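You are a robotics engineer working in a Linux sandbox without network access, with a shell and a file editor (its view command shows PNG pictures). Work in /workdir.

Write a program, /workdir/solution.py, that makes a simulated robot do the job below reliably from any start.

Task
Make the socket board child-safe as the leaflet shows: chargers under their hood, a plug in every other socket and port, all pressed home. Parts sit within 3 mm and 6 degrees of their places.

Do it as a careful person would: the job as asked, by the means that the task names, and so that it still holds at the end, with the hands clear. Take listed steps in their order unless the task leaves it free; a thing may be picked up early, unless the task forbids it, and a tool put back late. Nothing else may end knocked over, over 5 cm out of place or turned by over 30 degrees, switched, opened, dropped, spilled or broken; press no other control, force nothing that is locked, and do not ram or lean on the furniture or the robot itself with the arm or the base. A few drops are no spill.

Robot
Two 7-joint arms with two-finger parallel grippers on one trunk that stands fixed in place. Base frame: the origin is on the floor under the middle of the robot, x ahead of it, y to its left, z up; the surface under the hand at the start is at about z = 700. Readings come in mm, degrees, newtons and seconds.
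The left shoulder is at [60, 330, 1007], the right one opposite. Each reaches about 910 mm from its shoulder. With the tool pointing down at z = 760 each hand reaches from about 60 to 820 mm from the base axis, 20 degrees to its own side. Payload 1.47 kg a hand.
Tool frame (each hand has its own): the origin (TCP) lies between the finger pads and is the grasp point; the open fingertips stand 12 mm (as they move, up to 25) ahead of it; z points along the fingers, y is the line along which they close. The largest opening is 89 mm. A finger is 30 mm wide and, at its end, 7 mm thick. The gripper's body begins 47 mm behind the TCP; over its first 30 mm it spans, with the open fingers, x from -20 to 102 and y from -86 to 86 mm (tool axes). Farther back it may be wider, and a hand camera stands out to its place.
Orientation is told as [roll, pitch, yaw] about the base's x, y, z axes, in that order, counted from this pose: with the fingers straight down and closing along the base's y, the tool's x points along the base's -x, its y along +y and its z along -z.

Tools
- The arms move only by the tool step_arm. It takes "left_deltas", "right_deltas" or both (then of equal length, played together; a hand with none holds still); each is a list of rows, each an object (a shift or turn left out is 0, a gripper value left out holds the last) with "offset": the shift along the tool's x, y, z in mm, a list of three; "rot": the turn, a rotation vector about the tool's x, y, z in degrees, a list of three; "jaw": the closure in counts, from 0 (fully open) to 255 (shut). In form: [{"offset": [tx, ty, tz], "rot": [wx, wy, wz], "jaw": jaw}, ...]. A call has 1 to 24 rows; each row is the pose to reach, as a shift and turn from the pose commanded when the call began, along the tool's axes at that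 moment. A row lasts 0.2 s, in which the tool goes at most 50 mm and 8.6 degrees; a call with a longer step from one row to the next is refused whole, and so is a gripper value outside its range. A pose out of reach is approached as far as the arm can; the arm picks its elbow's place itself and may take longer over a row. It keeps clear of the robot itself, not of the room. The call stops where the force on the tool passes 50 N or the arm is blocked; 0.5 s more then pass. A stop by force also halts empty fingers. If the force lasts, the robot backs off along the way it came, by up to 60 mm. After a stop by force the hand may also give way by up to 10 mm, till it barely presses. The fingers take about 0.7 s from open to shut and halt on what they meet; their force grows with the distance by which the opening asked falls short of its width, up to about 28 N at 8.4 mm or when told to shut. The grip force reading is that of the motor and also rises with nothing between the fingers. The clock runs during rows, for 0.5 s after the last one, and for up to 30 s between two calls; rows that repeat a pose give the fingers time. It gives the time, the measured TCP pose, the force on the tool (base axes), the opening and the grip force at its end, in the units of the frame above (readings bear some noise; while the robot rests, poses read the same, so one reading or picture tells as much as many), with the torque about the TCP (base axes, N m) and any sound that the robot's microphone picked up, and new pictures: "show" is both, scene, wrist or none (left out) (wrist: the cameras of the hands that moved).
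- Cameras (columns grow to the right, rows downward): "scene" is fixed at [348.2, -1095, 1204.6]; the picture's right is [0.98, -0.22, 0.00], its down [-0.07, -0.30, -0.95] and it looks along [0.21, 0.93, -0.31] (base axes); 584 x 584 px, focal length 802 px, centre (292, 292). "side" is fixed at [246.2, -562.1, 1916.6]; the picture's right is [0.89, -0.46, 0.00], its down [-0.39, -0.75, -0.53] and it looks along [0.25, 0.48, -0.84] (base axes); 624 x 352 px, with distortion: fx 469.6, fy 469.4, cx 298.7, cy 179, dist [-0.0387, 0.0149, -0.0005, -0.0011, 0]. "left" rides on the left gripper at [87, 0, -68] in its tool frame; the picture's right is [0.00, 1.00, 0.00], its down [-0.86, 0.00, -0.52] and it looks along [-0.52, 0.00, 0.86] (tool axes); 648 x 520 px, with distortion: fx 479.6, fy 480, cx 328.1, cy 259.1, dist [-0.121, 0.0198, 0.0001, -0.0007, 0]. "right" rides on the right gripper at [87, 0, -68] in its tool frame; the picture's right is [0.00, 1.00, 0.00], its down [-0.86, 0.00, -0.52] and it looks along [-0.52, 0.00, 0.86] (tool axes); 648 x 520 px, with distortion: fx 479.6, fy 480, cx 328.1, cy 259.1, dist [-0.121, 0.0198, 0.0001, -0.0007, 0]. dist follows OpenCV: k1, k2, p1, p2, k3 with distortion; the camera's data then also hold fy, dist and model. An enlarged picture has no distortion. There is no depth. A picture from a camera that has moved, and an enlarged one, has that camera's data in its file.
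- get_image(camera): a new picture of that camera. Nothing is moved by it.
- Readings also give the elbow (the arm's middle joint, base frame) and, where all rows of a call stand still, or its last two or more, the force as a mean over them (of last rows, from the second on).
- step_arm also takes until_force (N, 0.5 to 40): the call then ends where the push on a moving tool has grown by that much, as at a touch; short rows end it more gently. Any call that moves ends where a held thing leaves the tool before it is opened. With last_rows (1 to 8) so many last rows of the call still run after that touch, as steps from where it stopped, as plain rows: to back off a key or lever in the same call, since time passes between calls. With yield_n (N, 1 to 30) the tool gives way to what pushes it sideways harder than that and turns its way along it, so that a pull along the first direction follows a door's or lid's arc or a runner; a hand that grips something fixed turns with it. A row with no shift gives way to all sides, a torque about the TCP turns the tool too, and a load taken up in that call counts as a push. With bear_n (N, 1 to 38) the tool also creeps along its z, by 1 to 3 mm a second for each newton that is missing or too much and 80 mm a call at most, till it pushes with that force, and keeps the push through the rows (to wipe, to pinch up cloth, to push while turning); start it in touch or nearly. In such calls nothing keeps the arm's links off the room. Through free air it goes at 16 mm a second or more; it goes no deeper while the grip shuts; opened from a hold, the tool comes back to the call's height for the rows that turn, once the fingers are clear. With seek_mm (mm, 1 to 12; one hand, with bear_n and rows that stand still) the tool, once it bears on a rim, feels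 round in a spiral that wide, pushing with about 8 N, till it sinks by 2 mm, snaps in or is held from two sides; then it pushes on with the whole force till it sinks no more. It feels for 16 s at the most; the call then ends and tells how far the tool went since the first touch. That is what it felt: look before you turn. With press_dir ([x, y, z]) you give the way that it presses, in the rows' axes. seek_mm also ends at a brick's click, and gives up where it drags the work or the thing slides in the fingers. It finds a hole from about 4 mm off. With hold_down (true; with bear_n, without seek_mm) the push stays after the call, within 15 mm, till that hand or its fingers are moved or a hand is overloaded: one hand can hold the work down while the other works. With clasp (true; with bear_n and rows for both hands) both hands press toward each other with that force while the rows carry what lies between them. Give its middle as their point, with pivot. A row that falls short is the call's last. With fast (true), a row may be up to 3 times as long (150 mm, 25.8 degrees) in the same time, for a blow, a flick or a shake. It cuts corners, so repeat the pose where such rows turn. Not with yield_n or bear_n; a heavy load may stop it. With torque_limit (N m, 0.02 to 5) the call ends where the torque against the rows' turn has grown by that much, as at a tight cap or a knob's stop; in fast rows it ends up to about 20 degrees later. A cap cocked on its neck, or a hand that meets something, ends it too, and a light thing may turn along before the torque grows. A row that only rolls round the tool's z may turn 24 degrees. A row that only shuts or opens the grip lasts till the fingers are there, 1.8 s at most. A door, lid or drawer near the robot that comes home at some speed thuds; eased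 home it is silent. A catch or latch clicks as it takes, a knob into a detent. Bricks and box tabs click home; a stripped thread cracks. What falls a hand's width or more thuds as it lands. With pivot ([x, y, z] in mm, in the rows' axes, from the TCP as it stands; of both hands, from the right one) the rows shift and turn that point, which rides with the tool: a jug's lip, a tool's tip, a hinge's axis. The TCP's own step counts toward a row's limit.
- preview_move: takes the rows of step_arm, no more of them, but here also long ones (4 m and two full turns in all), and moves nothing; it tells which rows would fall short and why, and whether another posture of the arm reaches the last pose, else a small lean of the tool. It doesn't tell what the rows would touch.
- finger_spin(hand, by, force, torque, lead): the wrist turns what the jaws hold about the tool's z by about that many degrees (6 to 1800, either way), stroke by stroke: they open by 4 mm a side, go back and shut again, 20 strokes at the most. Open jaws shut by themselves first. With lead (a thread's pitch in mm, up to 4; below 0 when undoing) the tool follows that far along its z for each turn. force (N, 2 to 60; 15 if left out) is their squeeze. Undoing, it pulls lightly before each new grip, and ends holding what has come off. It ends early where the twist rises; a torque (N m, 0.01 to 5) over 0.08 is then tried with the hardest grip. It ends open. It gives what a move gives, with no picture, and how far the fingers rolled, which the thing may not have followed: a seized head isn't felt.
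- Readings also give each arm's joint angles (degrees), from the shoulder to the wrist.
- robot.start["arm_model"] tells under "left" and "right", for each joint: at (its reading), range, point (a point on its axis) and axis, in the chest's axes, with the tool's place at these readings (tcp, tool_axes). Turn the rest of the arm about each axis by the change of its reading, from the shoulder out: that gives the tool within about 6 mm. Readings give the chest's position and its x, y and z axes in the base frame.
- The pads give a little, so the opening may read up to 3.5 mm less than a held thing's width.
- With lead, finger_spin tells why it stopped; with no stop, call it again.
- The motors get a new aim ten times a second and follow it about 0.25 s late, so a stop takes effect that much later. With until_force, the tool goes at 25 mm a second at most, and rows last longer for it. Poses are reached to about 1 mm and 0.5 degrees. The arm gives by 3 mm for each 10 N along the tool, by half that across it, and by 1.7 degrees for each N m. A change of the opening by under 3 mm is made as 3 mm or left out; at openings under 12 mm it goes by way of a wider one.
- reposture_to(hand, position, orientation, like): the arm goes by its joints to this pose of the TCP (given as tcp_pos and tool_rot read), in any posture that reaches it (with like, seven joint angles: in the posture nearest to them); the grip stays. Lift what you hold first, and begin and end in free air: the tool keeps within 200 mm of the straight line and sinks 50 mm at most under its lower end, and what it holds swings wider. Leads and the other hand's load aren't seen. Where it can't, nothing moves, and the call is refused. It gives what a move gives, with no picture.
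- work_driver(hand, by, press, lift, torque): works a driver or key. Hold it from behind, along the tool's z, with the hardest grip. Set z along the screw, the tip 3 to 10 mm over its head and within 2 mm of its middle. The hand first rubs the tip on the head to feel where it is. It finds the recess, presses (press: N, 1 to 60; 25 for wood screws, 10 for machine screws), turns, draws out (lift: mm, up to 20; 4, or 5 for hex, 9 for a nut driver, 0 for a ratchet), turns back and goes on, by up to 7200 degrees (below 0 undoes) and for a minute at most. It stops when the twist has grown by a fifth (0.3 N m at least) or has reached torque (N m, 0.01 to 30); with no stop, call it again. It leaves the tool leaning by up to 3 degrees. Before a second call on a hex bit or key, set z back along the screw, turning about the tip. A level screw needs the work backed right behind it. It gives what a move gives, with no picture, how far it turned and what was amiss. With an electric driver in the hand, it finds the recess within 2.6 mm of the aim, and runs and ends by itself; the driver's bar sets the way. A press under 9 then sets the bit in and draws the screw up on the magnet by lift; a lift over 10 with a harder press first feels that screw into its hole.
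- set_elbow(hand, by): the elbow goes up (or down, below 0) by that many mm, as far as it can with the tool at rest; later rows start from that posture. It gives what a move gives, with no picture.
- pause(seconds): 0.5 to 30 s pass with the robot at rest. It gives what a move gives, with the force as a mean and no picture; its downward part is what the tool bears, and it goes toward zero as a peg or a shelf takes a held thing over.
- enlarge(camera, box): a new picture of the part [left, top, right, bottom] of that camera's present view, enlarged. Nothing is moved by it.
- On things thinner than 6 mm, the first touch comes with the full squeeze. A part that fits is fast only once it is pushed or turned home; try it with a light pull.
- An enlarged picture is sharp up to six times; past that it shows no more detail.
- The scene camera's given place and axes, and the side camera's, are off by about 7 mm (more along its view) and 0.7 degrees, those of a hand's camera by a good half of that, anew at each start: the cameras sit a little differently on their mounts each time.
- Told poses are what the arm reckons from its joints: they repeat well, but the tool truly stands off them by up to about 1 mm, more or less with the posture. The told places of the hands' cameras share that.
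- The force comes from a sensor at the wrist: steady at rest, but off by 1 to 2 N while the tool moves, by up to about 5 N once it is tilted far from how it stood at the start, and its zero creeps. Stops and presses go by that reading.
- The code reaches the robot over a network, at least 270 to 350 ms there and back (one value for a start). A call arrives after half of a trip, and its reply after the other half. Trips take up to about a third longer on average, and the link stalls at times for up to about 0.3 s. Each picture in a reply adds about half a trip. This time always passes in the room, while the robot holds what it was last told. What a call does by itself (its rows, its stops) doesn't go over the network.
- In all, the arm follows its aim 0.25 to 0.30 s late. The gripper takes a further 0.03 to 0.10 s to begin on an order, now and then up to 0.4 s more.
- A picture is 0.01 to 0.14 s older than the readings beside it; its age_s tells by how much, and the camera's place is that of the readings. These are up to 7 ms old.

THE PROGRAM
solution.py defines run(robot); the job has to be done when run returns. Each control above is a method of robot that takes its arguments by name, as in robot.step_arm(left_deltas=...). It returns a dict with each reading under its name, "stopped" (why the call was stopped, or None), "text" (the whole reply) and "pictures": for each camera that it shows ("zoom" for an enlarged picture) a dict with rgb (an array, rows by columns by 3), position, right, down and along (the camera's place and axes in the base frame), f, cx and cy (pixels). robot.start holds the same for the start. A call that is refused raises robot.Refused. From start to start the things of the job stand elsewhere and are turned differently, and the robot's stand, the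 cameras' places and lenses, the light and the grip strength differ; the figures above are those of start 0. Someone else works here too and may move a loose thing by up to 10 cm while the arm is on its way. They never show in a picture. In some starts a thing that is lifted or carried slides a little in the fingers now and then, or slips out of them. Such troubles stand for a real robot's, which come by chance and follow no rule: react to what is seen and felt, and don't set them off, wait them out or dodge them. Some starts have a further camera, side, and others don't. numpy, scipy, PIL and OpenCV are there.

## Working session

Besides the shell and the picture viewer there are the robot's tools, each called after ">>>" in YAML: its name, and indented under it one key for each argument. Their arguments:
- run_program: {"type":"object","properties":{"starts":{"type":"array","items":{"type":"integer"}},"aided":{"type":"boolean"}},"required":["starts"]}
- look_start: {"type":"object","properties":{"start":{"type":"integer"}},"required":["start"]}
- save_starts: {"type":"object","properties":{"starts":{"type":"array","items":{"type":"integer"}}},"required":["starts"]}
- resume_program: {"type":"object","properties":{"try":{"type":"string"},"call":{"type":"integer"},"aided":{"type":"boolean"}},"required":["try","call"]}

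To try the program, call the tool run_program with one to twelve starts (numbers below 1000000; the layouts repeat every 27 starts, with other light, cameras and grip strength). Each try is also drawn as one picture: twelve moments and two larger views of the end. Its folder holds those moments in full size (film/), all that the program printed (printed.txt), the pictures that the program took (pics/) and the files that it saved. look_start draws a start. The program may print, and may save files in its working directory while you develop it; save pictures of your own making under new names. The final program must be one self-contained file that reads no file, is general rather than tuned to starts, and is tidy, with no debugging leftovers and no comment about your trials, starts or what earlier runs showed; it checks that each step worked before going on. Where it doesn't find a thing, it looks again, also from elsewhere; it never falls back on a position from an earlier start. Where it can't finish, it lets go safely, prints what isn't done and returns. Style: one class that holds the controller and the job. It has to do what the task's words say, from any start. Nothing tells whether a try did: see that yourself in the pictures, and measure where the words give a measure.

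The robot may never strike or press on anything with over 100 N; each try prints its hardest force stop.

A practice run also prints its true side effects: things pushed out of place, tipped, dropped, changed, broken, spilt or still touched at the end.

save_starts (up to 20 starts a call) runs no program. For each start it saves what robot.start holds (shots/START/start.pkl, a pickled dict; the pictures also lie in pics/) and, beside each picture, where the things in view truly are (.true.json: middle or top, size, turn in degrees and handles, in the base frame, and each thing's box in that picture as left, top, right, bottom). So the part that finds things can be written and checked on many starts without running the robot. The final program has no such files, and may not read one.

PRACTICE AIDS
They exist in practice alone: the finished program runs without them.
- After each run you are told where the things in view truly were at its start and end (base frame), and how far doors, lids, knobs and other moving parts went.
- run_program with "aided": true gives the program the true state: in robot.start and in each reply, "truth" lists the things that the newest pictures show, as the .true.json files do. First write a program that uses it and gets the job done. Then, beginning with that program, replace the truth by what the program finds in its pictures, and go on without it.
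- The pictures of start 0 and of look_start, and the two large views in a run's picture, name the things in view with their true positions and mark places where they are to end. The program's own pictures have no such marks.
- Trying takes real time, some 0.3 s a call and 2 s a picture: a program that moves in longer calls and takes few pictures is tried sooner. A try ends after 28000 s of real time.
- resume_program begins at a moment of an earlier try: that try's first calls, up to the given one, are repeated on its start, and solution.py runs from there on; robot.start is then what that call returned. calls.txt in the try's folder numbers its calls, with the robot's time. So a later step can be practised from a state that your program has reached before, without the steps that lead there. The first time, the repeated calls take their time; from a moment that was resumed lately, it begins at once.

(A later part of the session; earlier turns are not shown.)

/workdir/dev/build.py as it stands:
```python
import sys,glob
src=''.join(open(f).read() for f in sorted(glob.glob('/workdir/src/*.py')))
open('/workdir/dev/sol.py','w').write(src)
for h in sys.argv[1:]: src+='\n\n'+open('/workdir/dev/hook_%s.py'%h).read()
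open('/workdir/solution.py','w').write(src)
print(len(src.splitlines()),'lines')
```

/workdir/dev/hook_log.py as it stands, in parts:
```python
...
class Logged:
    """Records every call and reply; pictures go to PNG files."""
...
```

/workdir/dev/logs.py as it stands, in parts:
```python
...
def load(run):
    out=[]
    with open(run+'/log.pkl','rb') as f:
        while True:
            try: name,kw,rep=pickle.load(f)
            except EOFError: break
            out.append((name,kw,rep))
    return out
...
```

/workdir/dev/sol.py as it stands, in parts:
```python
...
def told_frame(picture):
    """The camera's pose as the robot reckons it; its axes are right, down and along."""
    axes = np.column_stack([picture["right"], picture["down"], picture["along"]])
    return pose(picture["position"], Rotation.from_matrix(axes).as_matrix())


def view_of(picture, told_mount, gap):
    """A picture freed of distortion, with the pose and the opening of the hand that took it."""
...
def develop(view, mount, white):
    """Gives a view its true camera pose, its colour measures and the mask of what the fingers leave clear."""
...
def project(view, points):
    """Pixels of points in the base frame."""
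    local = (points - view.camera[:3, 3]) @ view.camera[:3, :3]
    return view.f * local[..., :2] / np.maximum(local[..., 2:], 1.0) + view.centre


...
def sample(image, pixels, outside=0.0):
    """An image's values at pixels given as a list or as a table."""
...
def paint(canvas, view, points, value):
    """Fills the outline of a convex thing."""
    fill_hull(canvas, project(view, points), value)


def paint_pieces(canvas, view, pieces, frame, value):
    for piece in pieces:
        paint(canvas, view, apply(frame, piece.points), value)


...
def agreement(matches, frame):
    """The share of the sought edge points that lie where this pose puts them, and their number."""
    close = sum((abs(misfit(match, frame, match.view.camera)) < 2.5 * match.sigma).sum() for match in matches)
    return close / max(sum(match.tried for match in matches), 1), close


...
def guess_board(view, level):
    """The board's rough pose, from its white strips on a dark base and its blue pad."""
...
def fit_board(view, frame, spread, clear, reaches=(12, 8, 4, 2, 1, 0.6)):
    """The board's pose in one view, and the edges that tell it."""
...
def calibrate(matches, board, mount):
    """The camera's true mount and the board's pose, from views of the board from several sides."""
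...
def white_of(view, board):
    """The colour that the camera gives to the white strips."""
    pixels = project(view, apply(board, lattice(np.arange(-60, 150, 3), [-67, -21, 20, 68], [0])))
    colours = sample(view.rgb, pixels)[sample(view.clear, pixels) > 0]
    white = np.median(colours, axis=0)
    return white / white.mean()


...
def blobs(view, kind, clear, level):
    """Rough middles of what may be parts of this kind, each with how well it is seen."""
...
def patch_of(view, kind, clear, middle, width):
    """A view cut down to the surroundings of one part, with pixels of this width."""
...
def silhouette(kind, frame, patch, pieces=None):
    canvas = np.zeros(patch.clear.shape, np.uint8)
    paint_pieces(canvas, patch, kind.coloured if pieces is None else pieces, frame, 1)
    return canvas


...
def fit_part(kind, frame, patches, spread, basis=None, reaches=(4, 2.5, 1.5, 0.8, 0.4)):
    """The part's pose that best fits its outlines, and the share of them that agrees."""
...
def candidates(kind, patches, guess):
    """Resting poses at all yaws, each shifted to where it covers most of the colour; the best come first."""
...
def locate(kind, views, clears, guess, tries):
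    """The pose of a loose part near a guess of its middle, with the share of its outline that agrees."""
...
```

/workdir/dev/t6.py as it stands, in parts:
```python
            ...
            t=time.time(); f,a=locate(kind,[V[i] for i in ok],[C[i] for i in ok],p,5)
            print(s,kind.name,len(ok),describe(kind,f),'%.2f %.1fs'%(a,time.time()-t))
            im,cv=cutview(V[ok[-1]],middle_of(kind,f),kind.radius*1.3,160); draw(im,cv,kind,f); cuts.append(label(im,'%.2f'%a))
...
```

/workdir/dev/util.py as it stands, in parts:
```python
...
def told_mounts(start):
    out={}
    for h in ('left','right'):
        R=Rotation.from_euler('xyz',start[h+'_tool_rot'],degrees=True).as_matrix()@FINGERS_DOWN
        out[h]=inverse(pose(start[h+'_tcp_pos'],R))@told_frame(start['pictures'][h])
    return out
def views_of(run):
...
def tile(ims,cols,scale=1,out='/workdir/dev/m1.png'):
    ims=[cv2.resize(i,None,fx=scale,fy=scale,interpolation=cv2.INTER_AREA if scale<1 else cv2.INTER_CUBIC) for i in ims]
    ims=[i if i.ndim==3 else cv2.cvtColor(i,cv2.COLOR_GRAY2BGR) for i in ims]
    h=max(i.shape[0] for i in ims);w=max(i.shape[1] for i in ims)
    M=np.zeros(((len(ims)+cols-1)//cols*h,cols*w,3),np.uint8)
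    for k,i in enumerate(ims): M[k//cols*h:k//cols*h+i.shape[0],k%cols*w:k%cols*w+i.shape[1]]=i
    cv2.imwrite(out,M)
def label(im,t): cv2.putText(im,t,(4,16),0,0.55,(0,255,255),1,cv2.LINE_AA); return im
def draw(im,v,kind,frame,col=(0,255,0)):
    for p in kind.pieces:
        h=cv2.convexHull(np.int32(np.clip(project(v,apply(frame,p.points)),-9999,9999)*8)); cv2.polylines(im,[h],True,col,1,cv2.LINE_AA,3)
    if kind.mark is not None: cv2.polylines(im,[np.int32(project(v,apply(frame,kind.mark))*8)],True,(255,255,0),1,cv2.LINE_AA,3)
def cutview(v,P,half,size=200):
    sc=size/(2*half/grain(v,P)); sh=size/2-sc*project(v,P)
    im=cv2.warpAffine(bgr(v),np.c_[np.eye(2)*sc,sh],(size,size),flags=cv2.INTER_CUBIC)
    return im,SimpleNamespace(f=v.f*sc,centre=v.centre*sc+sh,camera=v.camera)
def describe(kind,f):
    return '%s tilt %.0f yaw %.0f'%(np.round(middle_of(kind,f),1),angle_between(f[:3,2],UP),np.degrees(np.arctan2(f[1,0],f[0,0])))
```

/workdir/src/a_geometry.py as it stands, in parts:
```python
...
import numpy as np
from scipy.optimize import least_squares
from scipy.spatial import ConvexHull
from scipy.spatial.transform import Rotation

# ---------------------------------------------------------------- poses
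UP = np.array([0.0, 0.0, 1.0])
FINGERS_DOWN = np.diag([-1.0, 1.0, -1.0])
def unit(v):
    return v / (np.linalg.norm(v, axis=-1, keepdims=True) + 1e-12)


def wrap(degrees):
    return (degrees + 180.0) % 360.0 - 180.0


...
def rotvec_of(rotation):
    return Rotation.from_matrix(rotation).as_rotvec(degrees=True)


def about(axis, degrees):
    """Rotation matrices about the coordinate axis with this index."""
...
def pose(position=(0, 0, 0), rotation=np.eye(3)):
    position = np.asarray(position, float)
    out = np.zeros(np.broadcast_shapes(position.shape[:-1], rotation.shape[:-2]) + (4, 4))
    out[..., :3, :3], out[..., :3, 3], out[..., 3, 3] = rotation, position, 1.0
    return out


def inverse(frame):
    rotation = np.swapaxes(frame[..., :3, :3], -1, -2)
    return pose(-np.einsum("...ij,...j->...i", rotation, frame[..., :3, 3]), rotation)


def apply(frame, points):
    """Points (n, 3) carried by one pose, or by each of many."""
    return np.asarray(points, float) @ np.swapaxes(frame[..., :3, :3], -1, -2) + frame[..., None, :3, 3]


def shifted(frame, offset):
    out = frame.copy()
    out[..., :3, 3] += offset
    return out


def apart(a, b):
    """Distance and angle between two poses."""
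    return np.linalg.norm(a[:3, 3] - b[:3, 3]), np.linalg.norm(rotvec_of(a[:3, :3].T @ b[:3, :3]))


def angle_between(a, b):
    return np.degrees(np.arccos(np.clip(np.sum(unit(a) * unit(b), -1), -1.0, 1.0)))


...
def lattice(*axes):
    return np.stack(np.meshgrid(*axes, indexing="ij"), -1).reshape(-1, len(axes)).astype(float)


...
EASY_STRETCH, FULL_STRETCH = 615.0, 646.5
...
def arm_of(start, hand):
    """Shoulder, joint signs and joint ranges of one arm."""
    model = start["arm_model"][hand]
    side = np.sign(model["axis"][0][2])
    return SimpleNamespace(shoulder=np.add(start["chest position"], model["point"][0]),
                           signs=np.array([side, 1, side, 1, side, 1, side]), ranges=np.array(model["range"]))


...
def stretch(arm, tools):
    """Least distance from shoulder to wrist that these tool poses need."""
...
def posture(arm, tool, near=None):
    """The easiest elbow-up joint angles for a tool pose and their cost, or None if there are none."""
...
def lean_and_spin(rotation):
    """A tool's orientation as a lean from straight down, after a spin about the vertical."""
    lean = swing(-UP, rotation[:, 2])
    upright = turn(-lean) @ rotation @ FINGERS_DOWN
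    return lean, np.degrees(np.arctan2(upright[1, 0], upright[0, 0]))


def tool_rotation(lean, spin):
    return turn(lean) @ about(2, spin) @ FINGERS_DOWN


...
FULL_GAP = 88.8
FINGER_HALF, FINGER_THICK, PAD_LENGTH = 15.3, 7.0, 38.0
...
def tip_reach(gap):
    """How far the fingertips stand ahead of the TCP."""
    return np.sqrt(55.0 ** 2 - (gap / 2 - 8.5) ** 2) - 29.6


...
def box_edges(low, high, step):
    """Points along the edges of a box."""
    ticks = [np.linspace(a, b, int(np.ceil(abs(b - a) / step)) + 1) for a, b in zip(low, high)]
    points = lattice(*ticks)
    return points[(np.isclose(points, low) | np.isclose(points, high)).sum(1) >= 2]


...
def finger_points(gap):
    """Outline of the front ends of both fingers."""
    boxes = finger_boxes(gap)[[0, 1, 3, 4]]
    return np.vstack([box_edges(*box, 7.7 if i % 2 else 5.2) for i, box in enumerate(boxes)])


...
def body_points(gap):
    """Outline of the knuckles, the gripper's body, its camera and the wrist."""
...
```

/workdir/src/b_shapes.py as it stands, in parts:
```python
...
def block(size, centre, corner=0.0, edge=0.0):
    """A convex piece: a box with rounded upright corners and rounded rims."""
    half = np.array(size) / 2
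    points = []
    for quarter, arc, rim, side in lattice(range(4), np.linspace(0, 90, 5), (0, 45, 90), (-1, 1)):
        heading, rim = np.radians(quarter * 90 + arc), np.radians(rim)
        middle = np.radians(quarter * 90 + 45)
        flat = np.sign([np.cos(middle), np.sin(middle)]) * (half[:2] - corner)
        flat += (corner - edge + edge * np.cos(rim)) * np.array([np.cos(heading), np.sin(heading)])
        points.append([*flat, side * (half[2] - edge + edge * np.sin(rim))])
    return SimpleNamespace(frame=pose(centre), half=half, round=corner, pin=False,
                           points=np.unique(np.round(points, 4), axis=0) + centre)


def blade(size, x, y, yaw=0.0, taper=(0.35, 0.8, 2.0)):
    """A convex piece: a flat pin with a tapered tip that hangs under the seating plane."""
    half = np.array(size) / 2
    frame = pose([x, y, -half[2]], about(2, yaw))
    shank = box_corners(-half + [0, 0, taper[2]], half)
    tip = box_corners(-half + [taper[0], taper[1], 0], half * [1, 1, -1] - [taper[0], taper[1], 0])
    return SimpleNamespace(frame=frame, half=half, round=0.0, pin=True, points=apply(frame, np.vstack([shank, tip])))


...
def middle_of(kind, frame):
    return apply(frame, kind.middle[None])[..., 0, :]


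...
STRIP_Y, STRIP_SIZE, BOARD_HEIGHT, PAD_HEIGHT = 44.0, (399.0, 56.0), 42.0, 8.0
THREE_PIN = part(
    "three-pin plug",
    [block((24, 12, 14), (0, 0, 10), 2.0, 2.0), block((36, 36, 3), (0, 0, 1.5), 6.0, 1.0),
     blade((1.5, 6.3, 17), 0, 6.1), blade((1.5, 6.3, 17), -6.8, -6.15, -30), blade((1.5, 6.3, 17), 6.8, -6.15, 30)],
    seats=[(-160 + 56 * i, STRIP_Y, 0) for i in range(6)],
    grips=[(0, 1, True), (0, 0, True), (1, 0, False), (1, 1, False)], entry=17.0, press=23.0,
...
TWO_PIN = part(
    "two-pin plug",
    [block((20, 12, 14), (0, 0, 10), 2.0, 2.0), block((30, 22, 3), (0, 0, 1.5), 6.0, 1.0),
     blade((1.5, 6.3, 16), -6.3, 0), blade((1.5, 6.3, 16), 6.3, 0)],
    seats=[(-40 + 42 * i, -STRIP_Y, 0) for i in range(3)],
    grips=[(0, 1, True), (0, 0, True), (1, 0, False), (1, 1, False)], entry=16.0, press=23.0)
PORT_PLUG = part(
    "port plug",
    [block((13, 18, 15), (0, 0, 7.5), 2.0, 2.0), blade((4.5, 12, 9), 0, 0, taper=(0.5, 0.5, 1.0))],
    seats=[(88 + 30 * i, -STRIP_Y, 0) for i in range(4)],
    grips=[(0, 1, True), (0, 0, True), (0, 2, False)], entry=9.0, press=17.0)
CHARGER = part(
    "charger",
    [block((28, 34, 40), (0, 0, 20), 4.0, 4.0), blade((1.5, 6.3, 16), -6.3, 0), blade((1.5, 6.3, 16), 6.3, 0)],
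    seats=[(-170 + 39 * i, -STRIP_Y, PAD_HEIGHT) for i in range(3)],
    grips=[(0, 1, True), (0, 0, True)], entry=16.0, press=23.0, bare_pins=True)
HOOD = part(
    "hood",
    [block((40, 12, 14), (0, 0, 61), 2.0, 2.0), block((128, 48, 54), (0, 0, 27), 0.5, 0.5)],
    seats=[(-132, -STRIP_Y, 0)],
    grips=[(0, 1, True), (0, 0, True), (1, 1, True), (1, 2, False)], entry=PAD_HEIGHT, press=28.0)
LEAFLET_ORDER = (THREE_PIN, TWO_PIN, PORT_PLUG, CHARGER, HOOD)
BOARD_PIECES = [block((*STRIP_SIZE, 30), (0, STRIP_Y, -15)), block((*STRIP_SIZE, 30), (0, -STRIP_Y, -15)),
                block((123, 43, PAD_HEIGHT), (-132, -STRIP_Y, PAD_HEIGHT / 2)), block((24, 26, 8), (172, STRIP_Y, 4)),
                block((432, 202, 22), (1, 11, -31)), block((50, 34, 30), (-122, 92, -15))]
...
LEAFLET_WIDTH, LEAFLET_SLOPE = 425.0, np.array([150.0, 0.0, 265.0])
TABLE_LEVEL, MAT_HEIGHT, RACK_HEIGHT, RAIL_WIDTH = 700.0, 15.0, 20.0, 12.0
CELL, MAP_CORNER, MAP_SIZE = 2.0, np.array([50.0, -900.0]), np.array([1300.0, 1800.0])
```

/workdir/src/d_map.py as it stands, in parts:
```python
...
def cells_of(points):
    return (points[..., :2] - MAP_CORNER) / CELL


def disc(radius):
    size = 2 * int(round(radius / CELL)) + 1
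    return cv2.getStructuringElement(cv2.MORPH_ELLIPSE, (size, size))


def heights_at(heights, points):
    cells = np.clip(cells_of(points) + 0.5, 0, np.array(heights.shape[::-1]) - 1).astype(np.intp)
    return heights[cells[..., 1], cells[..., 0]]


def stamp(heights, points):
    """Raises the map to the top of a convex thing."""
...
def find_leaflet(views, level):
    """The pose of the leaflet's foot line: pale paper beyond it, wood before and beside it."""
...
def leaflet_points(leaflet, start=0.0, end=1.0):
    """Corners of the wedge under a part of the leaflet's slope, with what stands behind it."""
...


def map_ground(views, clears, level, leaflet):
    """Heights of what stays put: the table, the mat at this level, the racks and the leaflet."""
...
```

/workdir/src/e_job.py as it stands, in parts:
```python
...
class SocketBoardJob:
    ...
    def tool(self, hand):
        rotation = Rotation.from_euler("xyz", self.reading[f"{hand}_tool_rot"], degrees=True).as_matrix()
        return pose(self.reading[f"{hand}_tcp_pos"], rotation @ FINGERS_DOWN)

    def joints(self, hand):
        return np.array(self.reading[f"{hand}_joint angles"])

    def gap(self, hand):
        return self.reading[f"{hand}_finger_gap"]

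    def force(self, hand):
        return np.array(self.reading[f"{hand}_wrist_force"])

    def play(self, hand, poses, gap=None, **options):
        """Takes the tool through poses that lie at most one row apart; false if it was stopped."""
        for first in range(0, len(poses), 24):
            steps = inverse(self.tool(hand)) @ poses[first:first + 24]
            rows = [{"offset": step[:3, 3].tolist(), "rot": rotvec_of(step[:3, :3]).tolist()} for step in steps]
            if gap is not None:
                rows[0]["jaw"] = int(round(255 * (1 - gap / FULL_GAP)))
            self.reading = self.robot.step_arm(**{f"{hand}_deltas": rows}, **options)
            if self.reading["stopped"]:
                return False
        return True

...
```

```bash
cd /workdir; cat >> src/d_map.py <<'E'
def margins_of(heights):
    """The map widened a little for the fingers and more for the rest of the hand."""
    return SimpleNamespace(bare=heights, near=cv2.dilate(heights, disc(2)), far=cv2.dilate(heights, disc(9)))


def headroom(heights, frames, points):
    """The least height of these points over the map, at each pose."""
    placed = apply(frames, points)
    return (placed[..., 2] - heights_at(heights, placed)).min(-1)


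E
cat > src/e_plan.py <<'E'
# ---------------------------------------------------------------- grasps and plans

SPARE_GAP, APPROACH, REGRASP_COST, MOST_PITCH = 9.0, 36.0, 4.0, 46.0


def grasps_on(kind, index, axis, firm):
    """Tool poses in the part's frame that pinch one piece, with their widths and costs."""
    piece = kind.pieces[index]
    centre, width = piece.frame[:3, 3], 2 * piece.half[axis]
    outlines = [apply(other.frame, box_edges(-other.half, other.half, 2.0)) - centre for other in kind.pieces]
    wider = [points for points in outlines if abs(points[:, axis]).max() > width / 2 + 0.3]
    flat = np.maximum(piece.half - [piece.round, piece.round, piece.edge], 0.5) * (np.arange(3) != axis)
    face = lattice(*(np.linspace(-half, half, 13 if half else 1) for half in flat))
    tip = tip_reach(width)
    for sign, angle in itertools.product((1, -1), np.arange(0, 360, 7.5)):
        closing = sign * np.eye(3)[axis]
        ahead = about(axis, angle) @ np.eye(3)[(axis + 1) % 3]
        rotation = np.column_stack([np.cross(closing, ahead), closing, ahead])
        on_face, blocking = face @ rotation, np.vstack(wider + [np.zeros((0, 3))]) @ rotation
        nearest = (np.vstack(outlines) @ ahead).min()
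        for aside in (0, -6, 6, -12, 12):
            in_way = blocking[abs(blocking[:, 0] - aside) < FINGER_HALF + 1.5, 2]
            deepest = min(in_way.min(initial=np.inf) - 1.6, on_face[:, 2].max() + 2, nearest + 32)
            for lead in deepest - np.array([0, 3, 7, 12]):
                touched = (abs(on_face[:, 0] - aside) < FINGER_HALF - 1) & (on_face[:, 2] < lead - 1)
                if touched.sum() < 8:
                    continue
                contact, bite = face[touched].mean(0) + centre, lead - on_face[touched, 2].min()
                span = np.sqrt(face[touched].var(0).sum())
                if span < 2.2 or bite < 4:
                    continue
                cost = (3.2 / span) ** 2 + (4 / bite) ** 2 + abs(aside) / 15 + (0.0 if firm else 0.7)
                cost += (np.linalg.norm(contact - kind.middle) / 14 / span) ** 2
                pitch = angle_between(ahead, -UP)
                press = (pitch / 24) ** 2 + (np.linalg.norm(contact[:2]) / 5) ** 2
                yield (pose(centre + rotation @ [aside, 0, lead - tip], rotation), contact, width, cost,
                       press if firm and pitch < MOST_PITCH else np.inf)


@lru_cache(maxsize=None)
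def grasps_of(name):
    kind = next(kind for kind in LEAFLET_ORDER if kind.name == name)
    columns = zip(*(grasp for grip in kind.grips for grasp in grasps_on(kind, *grip)))
    return SimpleNamespace(**dict(zip(("tool", "contact", "width", "cost", "press"), map(np.array, columns))))


def backed(tools, distance):
    return tools @ pose([0, 0, -distance])


def room_cost(margins, tools, widths, spare=SPARE_GAP):
    """How tight it is for the hand to come to these poses and to shut or open there; infinite if it can't."""
    cost = np.full(len(tools), np.inf)
    for width in np.unique(widths):
        gap = min(width + spare, FULL_GAP)
        tips = np.vstack([finger_points(width), finger_points(gap)])
        chosen = np.flatnonzero((widths == width) & (tools[:, 2, 2] < -0.3))
        chosen = chosen[headroom(margins.near, tools[chosen], tips) > 0.6]
        body = np.minimum(headroom(margins.far, tools[chosen], body_points(gap)),
                          headroom(margins.far, backed(tools[chosen], APPROACH), body_points(gap)))
        way_in = np.min([headroom(margins.near, backed(tools[chosen], share * APPROACH), tips)
                         for share in (0.0, 0.5, 1.0)], axis=0)
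        cost[chosen] = np.where((body > 5) & (way_in > 0.6), 5 / np.maximum(body, 5) + 1 / np.maximum(way_in, 1), np.inf)
    return cost


def reach_cost(arm, tools):
    """A quick measure of how hard these tool poses are for an arm; infinite if they are out of reach."""
    span = stretch(arm, tools)
    homeward = (arm.shoulder - tools[..., :3, 3]) * [1, 1, 0]
    from_limit = angle_between(tools[..., :3, 0] * [1, 1, 0], homeward)
    tilt = angle_between(tools[..., :3, 2], -UP)
    across = np.maximum(-np.sign(arm.shoulder[1]) * tools[..., 1, 3], 0)
    cost = (np.maximum(span - EASY_STRETCH, 0) / 12 + (tilt / 55) ** 2 + (across / 180) ** 2
            + (np.maximum(45 - from_limit, 0) / 15) ** 2)
    return np.where((span < FULL_STRETCH - 1) & (span > 230) & (from_limit > 18) & (across < 270), cost, np.inf)


def within_reach(arm, tool, lift):
    """Whether the arm has a good posture at this pose and on the way to it."""
    postures = (posture(arm, way) for way in (tool, backed(tool, APPROACH), shifted(tool, UP * lift)))
    return all(found is not None and found.cost < 7 for found in postures)


def stations(kind, frame, margins, mat, level):
    """Poses in which a part could be set down on free spots of the mat, by way of resting."""
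    free = np.uint8(mat & (margins.bare < level + 1))
    room = cv2.distanceTransform(free, cv2.DIST_L2, 3) * CELL
    grid = lattice(np.arange(450, 830, 20), np.arange(-560, 561, 20), [level])
    home = middle_of(kind, frame) * [1, 1, 0] + UP * level
    worth = (np.minimum(heights_at(room, grid), kind.radius + 60) - 0.1 * abs(grid[:, 0] - 620)
             - 0.05 * np.linalg.norm(grid - home, axis=1))
    spots = [home] if heights_at(room, home) > 0.6 * kind.radius else []
    for spot in grid[np.argsort(-worth)]:
        if len(spots) < 6 and heights_at(room, spot) > 0.6 * kind.radius + 14 and all(
                np.linalg.norm(spot - other) > 100 for other in spots):
            spots.append(spot)
    outline = np.vstack([apply(piece.frame, box_edges(-piece.half, piece.half, 10.0)) for piece in kind.pieces])
    safe = cv2.erode(free, disc(10))
    for way in kind.ways:
        if way.rock > 9:
            frames = np.array([placed(kind, about(2, yaw) @ way.rotation, spot + UP * (way.depth + 0.5))
                               for spot in spots for yaw in range(0, 360, 30)]).reshape(-1, 4, 4)
            frames = frames[heights_at(safe, apply(frames, outline)).all(-1)]
            if len(frames):
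                yield frames


def plan(arms, kind, frame, seats, margins, mat, level, barred):
    """The next carry that brings a part into a seat, or to a rest from which a new grasp leads on; or None.

    seats maps their numbers to their poses. A skewed grasp turns the part about the vertical as the fingers shut.
    """
    grasps = grasps_of(kind.name)

    def hold_costs(frames, room):
        cost = np.full((len(frames), len(arms), len(room)), np.inf, np.float32)
        chosen = np.flatnonzero(np.isfinite(room))
        for i, arm in enumerate(arms.values()):
            cost[:, i, chosen] = reach_cost(arm, frames[:, None] @ grasps.tool[chosen]) + room[chosen]
        return cost

    def room_at(end):
        return room_cost(margins, end @ grasps.tool, grasps.width)

    def skewed(skew):
        return placed(kind, about(2, skew) @ frame[:3, :3], middle_of(kind, frame))

    def pick_costs(skew):
        room = room_cost(margins, skewed(skew) @ grasps.tool, grasps.width, SPARE_GAP + 0.5 * abs(skew))
        return hold_costs(skewed(skew)[None], room + grasps.cost + (2 + abs(skew) / 10 if skew else 0))[0]

    def choose(picks, skews, ends, costs, known):
        for _ in range(150):
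            values = np.where(np.arange(len(ends)) < len(numbers), 0, np.inf).astype(np.float32)
            for _ in range(3 * (len(ends) > len(numbers))):
                onward = (costs + values[:, None, None]).min(0) + np.float32(grasps.cost + REGRASP_COST)
                values[len(numbers):] = (costs[len(numbers):] + onward).min((1, 2))
            total = costs + values[:, None, None] + picks.min(0)
            end, side, grasp = np.unravel_index(np.argmin(total), total.shape)
            if not np.isfinite(total[end, side, grasp]):
                return None
            hand, skew = list(arms)[side], np.argmin(picks[:, side, grasp])
            tool = grasps.tool[grasp]
            alike = angle_between(grasps.tool[:, None, :3, :3].transpose(0, 1, 3, 2), tool[:3, :3].T).max((1, 2)) < 1
            if end not in known:
                known.add(end)
                costs[end] = hold_costs(ends[end][None], room_at(ends[end]))[0]
            elif not within_reach(arms[hand], skewed(skews[skew]) @ tool, 40) or any(
                    angle_between(tool[:3, 2], other[:3, 2]) < 10 and angle_between(tool[:3, 1], other[:3, 1]) < 10
                    for other in barred):
                picks[skew, side, alike] = np.inf
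            elif not within_reach(arms[hand], ends[end] @ tool, 40):
                costs[end, side, alike] = np.inf
            else:
                return SimpleNamespace(hand=hand, grasp=tool, contact=grasps.contact[grasp], width=grasps.width[grasp],
                                       skew=skews[skew], end=ends[end], seat=numbers[end] if end < len(numbers) else None,
                                       cost=total[end, side, grasp])
        return None

    numbers = [number for number in seats for _ in kind.twins]
    ends = np.array([seat @ twin for seat in seats.values() for twin in kind.twins])
    costs = np.concatenate([hold_costs(end[None], room_at(end) + grasps.press) for end in ends])
    direct = choose(pick_costs(0)[None], [0], ends, costs, set(range(len(ends))))
    if direct is not None and direct.cost < 8:
        return direct
    flat = margins_of(np.full((8, 8), level, np.float32))
    for frames in stations(kind, frame, margins, mat, level):
        ends = np.concatenate([ends, frames])
        costs = np.concatenate([costs, hold_costs(frames, room_cost(flat, frames[0] @ grasps.tool, grasps.width))])
    skews = [0, -10, 10, -20, 20, -30, 30]
    return choose(np.array([pick_costs(skew) for skew in skews]), skews, ends, costs, set(range(len(numbers)))) or direct


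# ---------------------------------------------------------------- viewpoints and paths

def camera_poses(mount, target, distance, slants):
    """Tool poses from which the camera has the target a little above its middle, from all round."""
    slant, bearing, roll = lattice(slants, range(0, 360, 30), range(0, 360, 30)).T
    sight = about(2, bearing) @ about(1, 180 - slant)
    cameras = pose(target - distance * sight[:, :, 2], sight @ about(2, roll) @ about(0, -7))
    return cameras @ inverse(mount)


def viewpoint(arm, tool, mount, target, distance, radius, margins, seen_from):
    """The handiest pose for a slanting look at a target from a new side, or None."""
    tools = camera_poses(mount, target, distance, (14, 26, 36, 46))
    sights = unit((tools @ mount)[:, :3, 3] - target)
    cost = reach_cost(arm, tools) + (np.maximum(34 - angle_between(sights, UP), 0) / 12) ** 2
    cost += np.linalg.norm(tools[:, :3, 3] - tool[:3, 3], axis=1) / 400 + angle_between(tools[:, :3, 0], tool[:3, 0]) / 150
    for sight in seen_from:
        cost += (np.maximum(50 - angle_between(sights, sight), 0) / 9) ** 2
    line = target + sights[:, None] * np.linspace(radius, distance, 30)[:, None]
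    cost += 3 * (line[..., 2] - 0.6 * radius < heights_at(margins.far, line)).any(1)
    outline = np.vstack([finger_points(FULL_GAP), body_points(FULL_GAP)])
    cost[headroom(margins.far, tools, outline) < 25] = np.inf
    for i in np.argsort(cost)[:40]:
        found = posture(arm, tools[i]) if np.isfinite(cost[i]) else None
        if found is not None and found.cost < 4:
            return tools[i]
    return None


def spin_of(arm, tool, joints):
    """A tool's lean and spin, the spin counted in the turn of the wrist that these joint angles have."""
    lean, spin = lean_and_spin(tool[:3, :3])
    reach = tool[:3, 3] - arm.shoulder
    rough = np.degrees(np.arctan2(reach[1], reach[0])) + 180 - joints[6] * arm.signs[6]
    return lean, rough + wrap(spin - rough)


def sweep(arm, start, start_joints, end, end_joints):
    """Poses from one tool pose to another that do not cross the wrist's limit."""
    (lean0, spin0), (lean1, spin1) = spin_of(arm, start, start_joints), spin_of(arm, end, end_joints)
    share = np.linspace(0, 1, 61)
    return pose(start[:3, 3] + np.outer(share, end[:3, 3] - start[:3, 3]),
                tool_rotation(lean0 + np.outer(share, lean1 - lean0), spin0 + share * (spin1 - spin0)))


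def over_obstacles(path, outline, heights):
    """A path raised, and if need be bent toward the robot, so that the outline stays over the map."""
    options = []
    for pull in (0, 70, 140, 220):
        bent = shifted(path, np.outer(np.sin(np.linspace(0, np.pi, len(path))), [-pull, 0, 0]))
        need = maximum_filter1d(np.maximum(-headroom(heights, bent, outline), 0), 5)
        lift = np.minimum(np.maximum.accumulate(need), np.maximum.accumulate(need[::-1])[::-1])
        options.append((lift.max() + 0.3 * pull, shifted(bent, np.outer(lift, UP))))
    return min(options, key=lambda option: option[0])[1]


def in_rows(path, step=44.0):
    """Evenly spaced poses along a path, after its first, no farther apart than a row may go."""
    rotations = Rotation.from_matrix(path[:, :3, :3])
    turns = np.degrees((rotations[:-1].inv() * rotations[1:]).magnitude())
    effort = np.maximum(np.linalg.norm(np.diff(path[:, :3, 3], axis=0), axis=1) / step, turns / 7.8) + 1e-6
    effort = np.append(0, np.cumsum(effort))
    stops = np.linspace(0, effort[-1], int(effort[-1]) + 2)[1:]
    return pose(np.column_stack([np.interp(stops, effort, values) for values in path[:, :3, 3].T]),
                Slerp(effort, rotations)(stops).as_matrix())


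E
git init -q . 2>/dev/null; mv src/e_job.py src/f_job.py
python - <<'E'
s=open('src/a_geometry.py').read()
s=s.replace("from scipy.optimize","from scipy.ndimage import maximum_filter1d\nfrom scipy.optimize").replace("import Rotation\n","import Rotation, Slerp\n")
open('src/a_geometry.py','w').write(s)
s=open('src/b_shapes.py').read()
s=s.replace("half=half, round=corner, pin=False,","half=half, round=corner, edge=edge, pin=False,").replace("half=half, round=0.0, pin=True,","half=half, pin=True,")
open('src/b_shapes.py','w').write(s)
E
rm -rf .git
cat > src/f_job.py <<'E'
# ---------------------------------------------------------------- the job

HANDS = ("left", "right")
SIDE = {"left": 1.0, "right": -1.0}
SURVEYS = [[(690, 480), (690, 260), (690, 50)], [(560, 420), (760, 380), (740, 120), (500, 100)]]
HOVER, ARM_GIVE = 5.0, 0.55


class SocketBoardJob:
    """Drives both arms and does the job. A step that did not work raises RuntimeError and is tried anew."""

    def __init__(self, robot):
        self.robot = robot
        self.reading = robot.start
        self.lens = {hand: robot.start["pictures"][hand] for hand in HANDS}
        self.arms = {hand: arm_of(robot.start, hand) for hand in HANDS}
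        self.told_mount = {hand: inverse(self.tool(hand)) @ told_frame(self.lens[hand]) for hand in HANDS}
        self.mount = dict(self.told_mount)
        self.white = {hand: np.ones(3) for hand in HANDS}
        self.active = None
        self.level = TABLE_LEVEL + MAT_HEIGHT
        self.ground = np.full((MAP_SIZE[::-1] / CELL).astype(int), self.level + 60, np.float32)
        self.ground[:, int((840 - MAP_CORNER[0]) / CELL):] = self.level + LEAFLET_SLOPE[2]
        self.board = self.leaflet = self.mat = self.held = None
        self.loose = []
        self.seated = {kind.name: {} for kind in LEAFLET_ORDER}

    # ------------------------------------------------------------ readings and moves

    def tool(self, hand):
        rotation = Rotation.from_euler("xyz", self.reading[f"{hand}_tool_rot"], degrees=True).as_matrix()
        return pose(self.reading[f"{hand}_tcp_pos"], rotation @ FINGERS_DOWN)

    def joints(self, hand):
        return np.array(self.reading[f"{hand}_joint angles"])

    def gap(self, hand):
        return self.reading[f"{hand}_finger_gap"]

    def force(self, hand):
        return np.array(self.reading[f"{hand}_wrist_force"])

    def play(self, hand, poses, gap=None, **options):
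        """Takes the tool through poses that lie at most one row apart; false if it was stopped."""
        origin = self.tool(hand)
        for first in range(0, len(poses), 24):
            chunk = poses[first:first + 24]
            rows = [{"offset": step[:3, 3].tolist(), "rot": rotvec_of(step[:3, :3]).tolist()}
                    for step in inverse(origin) @ chunk]
            if gap is not None:
                rows[0]["jaw"] = int(round(255 * (1 - min(gap / FULL_GAP, 1))))
            self.reading = self.robot.step_arm(**{f"{hand}_deltas": rows}, **options)
            origin = chunk[-1]
            if self.reading["stopped"]:
                return False
        return True

    def glide(self, hand, target, step=44.0, **options):
        """Goes straight to a pose nearby."""
        return self.play(hand, in_rows(np.array([self.tool(hand), target]), step), **options)

    def set_gap(self, hand, gap):
        self.play(hand, self.tool(hand)[None], gap)

    def reposture(self, hand, target):
        found = posture(self.arms[hand], target)
        if found is None:
            raise RuntimeError("the pose is out of reach")
        angles = Rotation.from_matrix(target[:3, :3] @ FINGERS_DOWN).as_euler("xyz", degrees=True)
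        self.reading = self.robot.reposture_to(hand=hand, position=target[:3, 3].tolist(),
                                               orientation=angles.tolist(), like=found.joints.tolist())

    def travel(self, hand, target, gap=None):
        """Goes to a pose over whatever stands in the way, and no higher."""
        self.activate(hand)
        arm = self.arms[hand]
        goal = posture(arm, target)
        if goal is None:
            raise RuntimeError("the pose is out of reach")
        widest = float(np.ceil(max(self.gap(hand), gap or 0)))
        outline = [finger_points(widest), body_points(widest)]
        if self.held is not None:
            outline.append(apply(self.held.frame, self.held.kind.points[::4]))
        heights = cv2.dilate(np.maximum(self.heights(), self.level + BOARD_HEIGHT + 8), disc(22)) + 16
        for attempt in range(3):
            start = self.tool(hand)
            path = over_obstacles(sweep(arm, start, self.joints(hand), target, goal.joints), np.vstack(outline), heights)
            legs = [np.array([start, path[0]]), path, np.array([path[-1], target])]
            rows = np.concatenate([in_rows(leg) for leg in legs if len(leg) > 2 or apart(*leg)[0] > 1])
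            if not self.play(hand, rows, gap):
                raise RuntimeError(f"the move was stopped: {self.reading['stopped']}")
            distance, angle = apart(self.tool(hand), target)
            if distance < 5 and angle < 2.5:
                return
            if attempt == 1:
                self.glide(hand, shifted(self.tool(hand), [-60, 0, 170]))
                self.reposture(hand, pose([520, 250 * SIDE[hand], self.level + 250], tool_rotation(np.zeros(3), 180)))
        raise RuntimeError("the arm does not get to the pose")

    def rest_pose(self, hand):
        return pose([400, 520 * SIDE[hand], TABLE_LEVEL + 400], tool_rotation(np.zeros(3), 180))

    def activate(self, hand):
        """Lets one arm work at a time: the other goes to rest at its side."""
        if self.active not in (None, hand):
            self.travel(self.active, self.rest_pose(self.active))
        self.active = hand

    def unfold(self):
        """Raises both hands and brings the arms into a plain posture."""
        for hand in HANDS:
            tool = self.tool(hand)
            self.glide(hand, shifted(tool, UP * max(self.rest_pose(hand)[2, 3] - tool[2, 3], 0)))
            self.reposture(hand, self.rest_pose(hand))

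    # ------------------------------------------------------------ looking

    def look(self, hand, points=None):
        """A view from a hand's camera: whole, or enlarged round these points."""
        lens, mount = self.lens[hand], self.mount[hand]
        if points is None:
            picture = self.robot.get_image(camera=hand)["pictures"][hand]
        else:
            size = np.array(lens["rgb"].shape[1::-1])
            pixels = project(SimpleNamespace(camera=self.tool(hand) @ mount, f=lens["f"],
                                             centre=np.array([lens["cx"], lens["cy"]])), points)
            low, high = np.clip(pixels.min(0), 0, size), np.clip(pixels.max(0), 0, size)
            half = size / 2 * np.clip(((high - low) / size).max(), 1 / 6, 0.99)
            centre = np.clip((low + high) / 2, half, size - half)
            box = np.concatenate([centre - half, centre + half]).astype(int).tolist()
            picture = self.robot.enlarge(camera=hand, box=box)["pictures"]["zoom"]
        return develop(view_of(picture, self.told_mount[hand], self.gap(hand)), mount, self.white[hand])

    def look_at(self, hand, kind, frame, margin):
        grown = kind.points[::3] + margin * unit(kind.points[::3] - kind.middle)
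        return self.look(hand, apply(frame, grown))

    def look_from_above(self, hand, x, y):
        camera = pose([x - 15, y, self.level + 555], about(2, -90) @ about(0, 182))
        self.travel(hand, camera @ inverse(self.mount[hand]), FULL_GAP)
        return self.look(hand)

    def go_to_see(self, hands, target, distance, radius, seen_from, but=None):
        """Brings a camera to look at a target from a side that is not among those given, and adds that side."""
        margins = margins_of(self.heights(but))
        for hand, scale in itertools.product(hands, (1.0, 1.35)):
            tool = viewpoint(self.arms[hand], self.tool(hand), self.mount[hand], target, scale * distance, radius,
                             margins, seen_from)
            if tool is not None:
                self.travel(hand, tool)
                seen_from.append(unit((tool @ self.mount[hand])[:3, 3] - target))
                return hand
        raise RuntimeError("there is no place to look from")

    def hands_for(self, place):
        """Both hands, the handier one for this place first."""
        return sorted(HANDS, key=lambda hand: -SIDE[hand] * place[1] - 80 * (hand == self.active))

    def things(self, but=None):
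        """The kind and the pose of each part that is on the board or lies about."""
        on_board = [(kind, self.board @ frame) for kind in LEAFLET_ORDER for frame in self.seated[kind.name].values()]
        return on_board + [(item.kind, item.frame) for item in self.loose if item is not but]

    def heights(self, but=None):
        heights = self.ground.copy()
        for piece in BOARD_PIECES if self.board is not None else ():
            stamp(heights, apply(self.board, piece.points))
        for kind, frame in self.things(but):
            for piece in kind.pieces:
                stamp(heights, apply(frame, piece.points))
        return heights

    def clear_for(self, view, kind, but=None):
        """The part of a view in which only the part that is sought can have its colour."""
        clear = view.clear.copy()
        paint(clear, view, leaflet_points(self.leaflet), 0)
        if kind in (THREE_PIN, HOOD):
            piece = BOARD_PIECES[3 if kind is THREE_PIN else 2]
            paint(clear, view, apply(self.board, piece.points + np.sign(piece.points - piece.frame[:3, 3])), 0)
        for other, frame in self.things(but):
            if other is kind:
                paint_pieces(clear, view, kind.pieces, frame, 0)
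        return clear

    # ------------------------------------------------------------ finding the board and the parts

    def clear_on_board(self, view):
        clear = view.clear.copy()
        for kind, frame in self.things() + ([(self.held.kind, view.tool @ self.held.frame)] if self.held else []):
            paint_pieces(clear, view, kind.pieces, frame, 0)
        return cv2.erode(clear, np.ones((5, 5)))

    def track_board(self, view, spread=(6, 6, 1.5, 0.3, 0.3, 2), least=40):
        """Updates the board's pose from a view; gives the edges that tell it, or None if it isn't where it was."""
        for reaches in ((2.5, 1.2, 0.6), (12, 8, 4, 2, 1, 0.6)):
            frame, match = fit_board(view, self.board, spread, self.clear_on_board(view), reaches)
            share, count = agreement([match], frame)
            if share > 0.6 and count > least:
                self.board = frame
                return match
        return None

    def spot_board(self, view):
        """Looks for the board anywhere in a view from above."""
        before = self.board
        self.board = guess_board(view, self.level + BOARD_HEIGHT)
        match = self.track_board(view, (20, 20, 5, 1, 1, 5), 120)
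        if match is None:
            self.board = before
        return match

    def find_board(self, hands):
        for hand, (x, y) in itertools.product(hands, ((620, 40), (520, 120), (700, 180), (560, -120))):
            match = self.spot_board(self.look_from_above(hand, x, y * SIDE[hand]))
            if match is not None:
                return match
        raise RuntimeError("the board is not to be seen")

    def calibrate_camera(self, hand, overview):
        """Finds how this hand's camera truly sits, from views of the board."""
        matches, seen_from = [self.spot_board(overview) or self.find_board([hand])], []
        self.white[hand] = white_of(matches[0].view, self.board)
        for _ in range(7):
            self.go_to_see([hand], self.board[:3, 3], 310, 30, seen_from)
            match = self.track_board(self.look(hand), (20, 20, 5, 1, 1, 5), 120)
            matches = matches + [match] if match else [self.find_board([hand])]
            if len(matches) == 5:
                self.mount[hand], self.board = calibrate(matches, self.board, self.mount[hand])
                return
        raise RuntimeError("the camera could not be calibrated")

    def first_survey(self):
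        """Calibrates both cameras, maps what stays put and lists the parts."""
        views = []
        for hand in HANDS:
            own = [self.look_from_above(hand, x, y * SIDE[hand]) for x, y in SURVEYS[0]]
            self.calibrate_camera(hand, own[-1])
            views += [develop(view, self.mount[hand], self.white[hand]) for view in own]
        self.level = self.board[2, 3] - BOARD_HEIGHT
        self.leaflet = find_leaflet([views[2], views[5]], self.level)
        clears = [view.clear.copy() for view in views]
        for view, clear in zip(views, clears):
            paint_pieces(clear, view, BOARD_PIECES, self.board, 0)
            paint(clear, view, leaflet_points(self.leaflet), 0)
        self.ground, self.mat = map_ground(views, clears, self.level, self.leaflet)
        self.list_parts(views)

    def survey(self, places):
        """Looks over the whole top anew."""
        views = []
        for hand in self.hands_for(np.zeros(3)):
            views += [self.look_from_above(hand, x, y * SIDE[hand]) for x, y in places]
            self.track_board(views[-1], least=120) or self.find_board([hand])
        self.list_parts(views)

    def list_parts(self, views):
        """Replaces the list of loose parts by those that the views show, as many as seats are free."""
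        self.loose = []
        for kind in (THREE_PIN, TWO_PIN, PORT_PLUG, HOOD, CHARGER):
            clears = [self.clear_for(view, kind) for view in views]
            taken = [(middle_of(other, frame), other.radius) for other, frame in self.things()]
            found = []
            for _, place in sorted((blob for view, clear in zip(views, clears)
                                    for blob in blobs(view, kind, clear, self.level + 25)), key=lambda blob: -blob[0]):
                if near_mat(self.mat, place) and all(np.linalg.norm((place - other)[:2]) > 0.9 * radius
                                                     for other, radius in taken):
                    taken.append((place, kind.radius))
                    found.append(rough_pose(kind, views, clears, place, self.ground))
            found = sorted((entry for entry in found if entry[1] > 0.45), key=lambda entry: -entry[1])
            self.loose += [SimpleNamespace(kind=kind, frame=frame, setbacks=0, barred=[])
                           for frame, _ in found[:len(self.free_seats(kind))]]

    def free_seats(self, kind):
        return {number: self.board @ seat for number, seat in enumerate(kind.seats)
                if number not in self.seated[kind.name]}

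    def inspect(self, item):
        """Measures how a loose part lies, from two sides or more."""
        kind, views, seen_from = item.kind, [], []
        guess = middle_of(kind, item.frame)
        for _ in range(4):
            hand = self.go_to_see(self.hands_for(guess), guess, 190 + 2 * kind.radius, kind.radius, seen_from, item)
            views.append(self.look(hand, guess + (kind.radius + 8) * np.vstack([np.eye(3), -np.eye(3)]) * 1.15))
            if len(views) > 1:
                clears = [self.clear_for(view, kind, item) for view in views]
                frame, share = locate(kind, views, clears, guess, 10)
                if share > 0.55:
                    item.frame = frame
                    return
        raise RuntimeError(f"the {kind.name} is not where it was")
E
cat > dev/hook_collect.py <<'E'
def run(robot):
    robot = Logged(robot)
    job = SocketBoardJob(robot)
    job.unfold(); job.first_survey()
    out = dict(mount=job.mount, white=job.white, board=job.board, leaflet=job.leaflet, level=job.level, loose=[(i.kind.name, i.frame) for i in job.loose], sets=[])
    print('survey', job.reading['time_s'], len(job.loose), job.level)
    done = {}
    for item in job.loose:
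        kind = item.kind; done[kind.name] = done.get(kind.name, 0) + 1
        if kind is not THREE_PIN and done[kind.name] > 2: continue
        guess, seen, calls = middle_of(kind, item.frame), [], []
        for _ in range(5 if kind is HOOD else 3 if done[kind.name] == 1 else 2):
            hand = job.go_to_see(job.hands_for(guess), guess, 190 + 2 * kind.radius, kind.radius, seen, item)
            job.look(hand, guess + (kind.radius + 8) * np.vstack([np.eye(3), -np.eye(3)]) * 1.15); calls.append(robot._n - 1)
        out['sets'].append((kind.name, item.frame, calls))
        pickle.dump(out, open('sets.pkl', 'wb'))
E
python - <<'E'
s=open('src/d_map.py').read()
s+='''def near_mat(mat, place):
    """Whether a place is on the mat, just beside it or on the table before it."""
    left, top, width, height = cv2.boundingRect(mat)
    x, y = cells_of(place)
    return left - 280 / CELL < x < left + width and top - 170 / CELL < y < top + height + 170 / CELL


def rough_pose(kind, views, clears, place, ground):
    """A first pose of a part seen from high above, and how well its colour fills that outline and stops there."""
    reach = place + lattice([-12, 12], [-12, 12], [0])
    seeing = [(view, clear) for view, clear in zip(views, clears) if sample(clear, project(view, reach)).all()]
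    seeing = sorted(seeing, key=lambda pair: np.linalg.norm(pair[0].camera[:3, 3] - place))[:3]
    if not seeing:
        return placed(kind, np.eye(3), place), 0.0
    patches = [patch_of(view, kind, clear, place, kind.radius / 20) for view, clear in seeing]
    frame = candidates(kind, patches, place)[0]
    frame, _ = fit_part(kind, frame, patches, [8, 8, 5, 2, 2, 15], reaches=(4, 2))
    inside = [silhouette(kind, frame, patch) for patch in patches]
    ring = [cv2.dilate(mask, np.ones((9, 9))) > cv2.dilate(mask, np.ones((3, 3))) for mask in inside]
    contrast = [(patch.evidence[mask > 0].mean() - patch.evidence[outer].mean()) / 2
                for patch, mask, outer in zip(patches, inside, ring) if mask.any() and outer.any()]
    return frame, np.mean(contrast) if contrast else 0.0


'''
open('src/d_map.py','w').write(s)
E
python dev/build.py log collect; python -c "
import sys; sys.path.insert(0,'dev')
from util import *
for k in LEAFLET_ORDER:
    t=time.time(); g=grasps_of(k.name); print(k.name,len(g.cost),np.isfinite(g.press).sum(),g.cost.min().round(2),[(round(angle_between(w.rotation[2],UP)),round(w.rock)) for w in k.ways],'%.1fs'%(time.time()-t))
"
```

```text
1462 lines
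three-pin plug 3420 344 0.37 [(132, 23), (132, 23), (180, 18), (115, 20), (115, 20), (62, 16), (62, 16), (62, 16), (62, 16), (44, 7), (44, 7), (0, 11)] 0.5s
two-pin plug 2384 348 0.46 [(111, 41), (111, 41), (180, 20), (111, 21), (111, 21), (64, 8), (64, 8), (0, 6)] 0.4s
port plug 3292 876 0.37 [(90, 32), (90, 32), (180, 27), (90, 24), (90, 24), (0, 7)] 0.4s
charger 3684 1040 0.1 [(90, 43), (90, 43), (90, 30), (90, 30), (180, 26), (0, 4)] 0.6s
hood 2294 478 0.09 [(90, 47), (90, 47), (0, 41), (144, 7), (144, 7), (180, 6), (90, 20), (90, 20)] 0.4s
```

>>> run_program:
  starts: [11]

```text
start 11: the program ran to its end; ended at 247 s after 110 calls; force stops 0; side effects: none; picture: runs/012_start11/film.png
truly, at the start (base frame, mm): socket board middle [641.0, -74.0, 739.0], turned -173.0 degrees; wall charger middle [536.0, 405.0, 747.0], turned -90.0 degrees; wall charger middle [600.0, 405.0, 747.0], turned -90.0 degrees; wall charger middle [664.0, 405.0, 747.0], turned -90.0 degrees; three-pin safety plug middle [712.0, 498.0, 718.0], turned -10.0 degrees; three-pin safety plug middle [872.0, 307.0, 732.0], turned -173.0 degrees; three-pin safety plug middle [625.0, 145.0, 732.0], turned -5.0 degrees; three-pin safety plug middle [826.0, 422.0, 732.0], turned -72.0 degrees; three-pin safety plug middle [675.0, 543.0, 716.0], turned 145.0 degrees; three-pin safety plug middle [754.0, 374.0, 732.0], turned -53.0 degrees; two-pin safety plug middle [550.0, -245.0, 735.0], turned -90.0 degrees; two-pin safety plug middle [605.0, -245.0, 735.0], turned -90.0 degrees; two-pin safety plug middle [660.0, -245.0, 735.0], turned -90.0 degrees; port plug middle [541.0, -320.0, 738.0], turned -90.0 degrees; port plug middle [587.0, -320.0, 738.0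], turned -90.0 degrees; port plug middle [633.0, -320.0, 738.0], turned -90.0 degrees
truly, at the end (base frame, mm): socket board middle [641.0, -74.0, 739.0], turned -173.0 degrees; wall charger middle [536.0, 405.0, 747.0], turned -90.0 degrees; wall charger middle [600.0, 405.0, 747.0], turned -90.0 degrees; wall charger middle [664.0, 405.0, 747.0], turned -90.0 degrees; three-pin safety plug middle [712.0, 498.0, 718.0], turned -10.0 degrees; three-pin safety plug middle [872.0, 307.0, 732.0], turned -173.0 degrees; three-pin safety plug middle [625.0, 145.0, 732.0], turned -5.0 degrees; three-pin safety plug middle [826.0, 422.0, 732.0], turned -72.0 degrees; three-pin safety plug middle [675.0, 543.0, 716.0], turned 145.0 degrees; three-pin safety plug middle [754.0, 374.0, 732.0], turned -53.0 degrees; two-pin safety plug middle [550.0, -245.0, 735.0], turned -90.0 degrees; two-pin safety plug middle [605.0, -245.0, 735.0], turned -90.0 degrees; two-pin safety plug middle [660.0, -245.0, 735.0], turned -90.0 degrees; port plug middle [541.0, -320.0, 738.0], turned -90.0 degrees; port plug middle [587.0, -320.0, 738.0], turned -90.0 degrees; port plug middle [633.0, -320.0, 738.0], turned -90.0 degrees
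survey 70.9 17 713.5467843346449
```

```bash
cd /workdir; cat >> dev/util.py <<'E'
KIND={k.name:k for k in LEAFLET_ORDER}
def load_sets(run):
    D=pickle.load(open(run+'/sets.pkl','rb')); V,M=views_of(run)
    for v in V: develop(v,D['mount'][v.hand],D['white'][v.hand])
    return D,{v.call:v for v in V}
E
cat > dev/t7.py <<'E'
from util import *
run=sys.argv[1]
D,V=load_sets(run)
print(D['board'][:3,3],rotvec_of(D['board'][:3,:3]))
ims=[]
for name,frame,calls in D['sets']:
    kind=KIND[name]; vs=[V[c] for c in calls]
    t=time.time(); f,a=locate(kind,vs[:2],[v.clear for v in vs[:2]],middle_of(kind,frame),10)
    print(name,describe(kind,frame),'->',describe(kind,f),'%.2f %.1fs'%(a,time.time()-t))
    for v in vs[:3]:
        im,cv=cutview(v,middle_of(kind,f),kind.radius*1.15,240); draw(im,cv,kind,f); ims.append(label(im,'%.2f'%a))
tile(ims,8)
E
python dev/t7.py runs/012_start11
```

```text
[638.65 -63.31 755.55] [   0.33    0.07 -172.68]
three-pin plug [752.8 374.7 740. ] tilt 1 yaw 124 -> [753.9 373.7 738.9] tilt 1 yaw -53 0.84 1.1s
three-pin plug [824.3 423.1 739.9] tilt 1 yaw -164 -> [824.7 422.  739.1] tilt 0 yaw -72 0.90 1.0s
three-pin plug [870.8 308.1 739.2] tilt 1 yaw 10 -> [871.1 307.5 738.7] tilt 0 yaw -172 0.91 1.1s
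three-pin plug [623.9 145.5 733.9] tilt 0 yaw -4 -> [624.8 145.2 738.6] tilt 1 yaw -5 0.72 1.1s
three-pin plug [707.9 501.  726.6] tilt 44 yaw -23 -> [709.3 501.4 723.4] tilt 51 yaw -10 0.90 0.9s
three-pin plug [671.4 539.2 714.8] tilt 132 yaw 142 -> [671.8 539.6 714.6] tilt 130 yaw 144 0.59 1.1s
two-pin plug [ 547.9 -245.7  738.5] tilt 0 yaw 91 -> [ 549.  -246.3  740.9] tilt 1 yaw 90 0.85 0.7s
two-pin plug [ 658.8 -245.8  741.3] tilt 0 yaw 91 -> [ 659.  -246.4  740.7] tilt 1 yaw 90 0.73 0.7s
port plug [ 585.3 -321.5  744. ] tilt 180 yaw -89 -> [ 585.7 -321.7  741. ] tilt 3 yaw 90 0.83 0.7s
port plug [ 539.5 -321.5  744.4] tilt 180 yaw -90 -> [ 539.7 -321.4  740.9] tilt 2 yaw 89 0.73 0.6s
hood [ 856.7 -285.6  740.6] tilt 90 yaw 160 -> [ 854.4 -285.7  741.9] tilt 90 yaw 158 0.40 0.6s
charger [662.6 405.3 751.5] tilt 0 yaw 90 -> [662.8 404.2 755.4] tilt 179 yaw -90 0.54 0.5s
charger [597.7 405.2 750.7] tilt 0 yaw 90 -> [599.4 405.  756. ] tilt 180 yaw -90 0.61 0.6s
```

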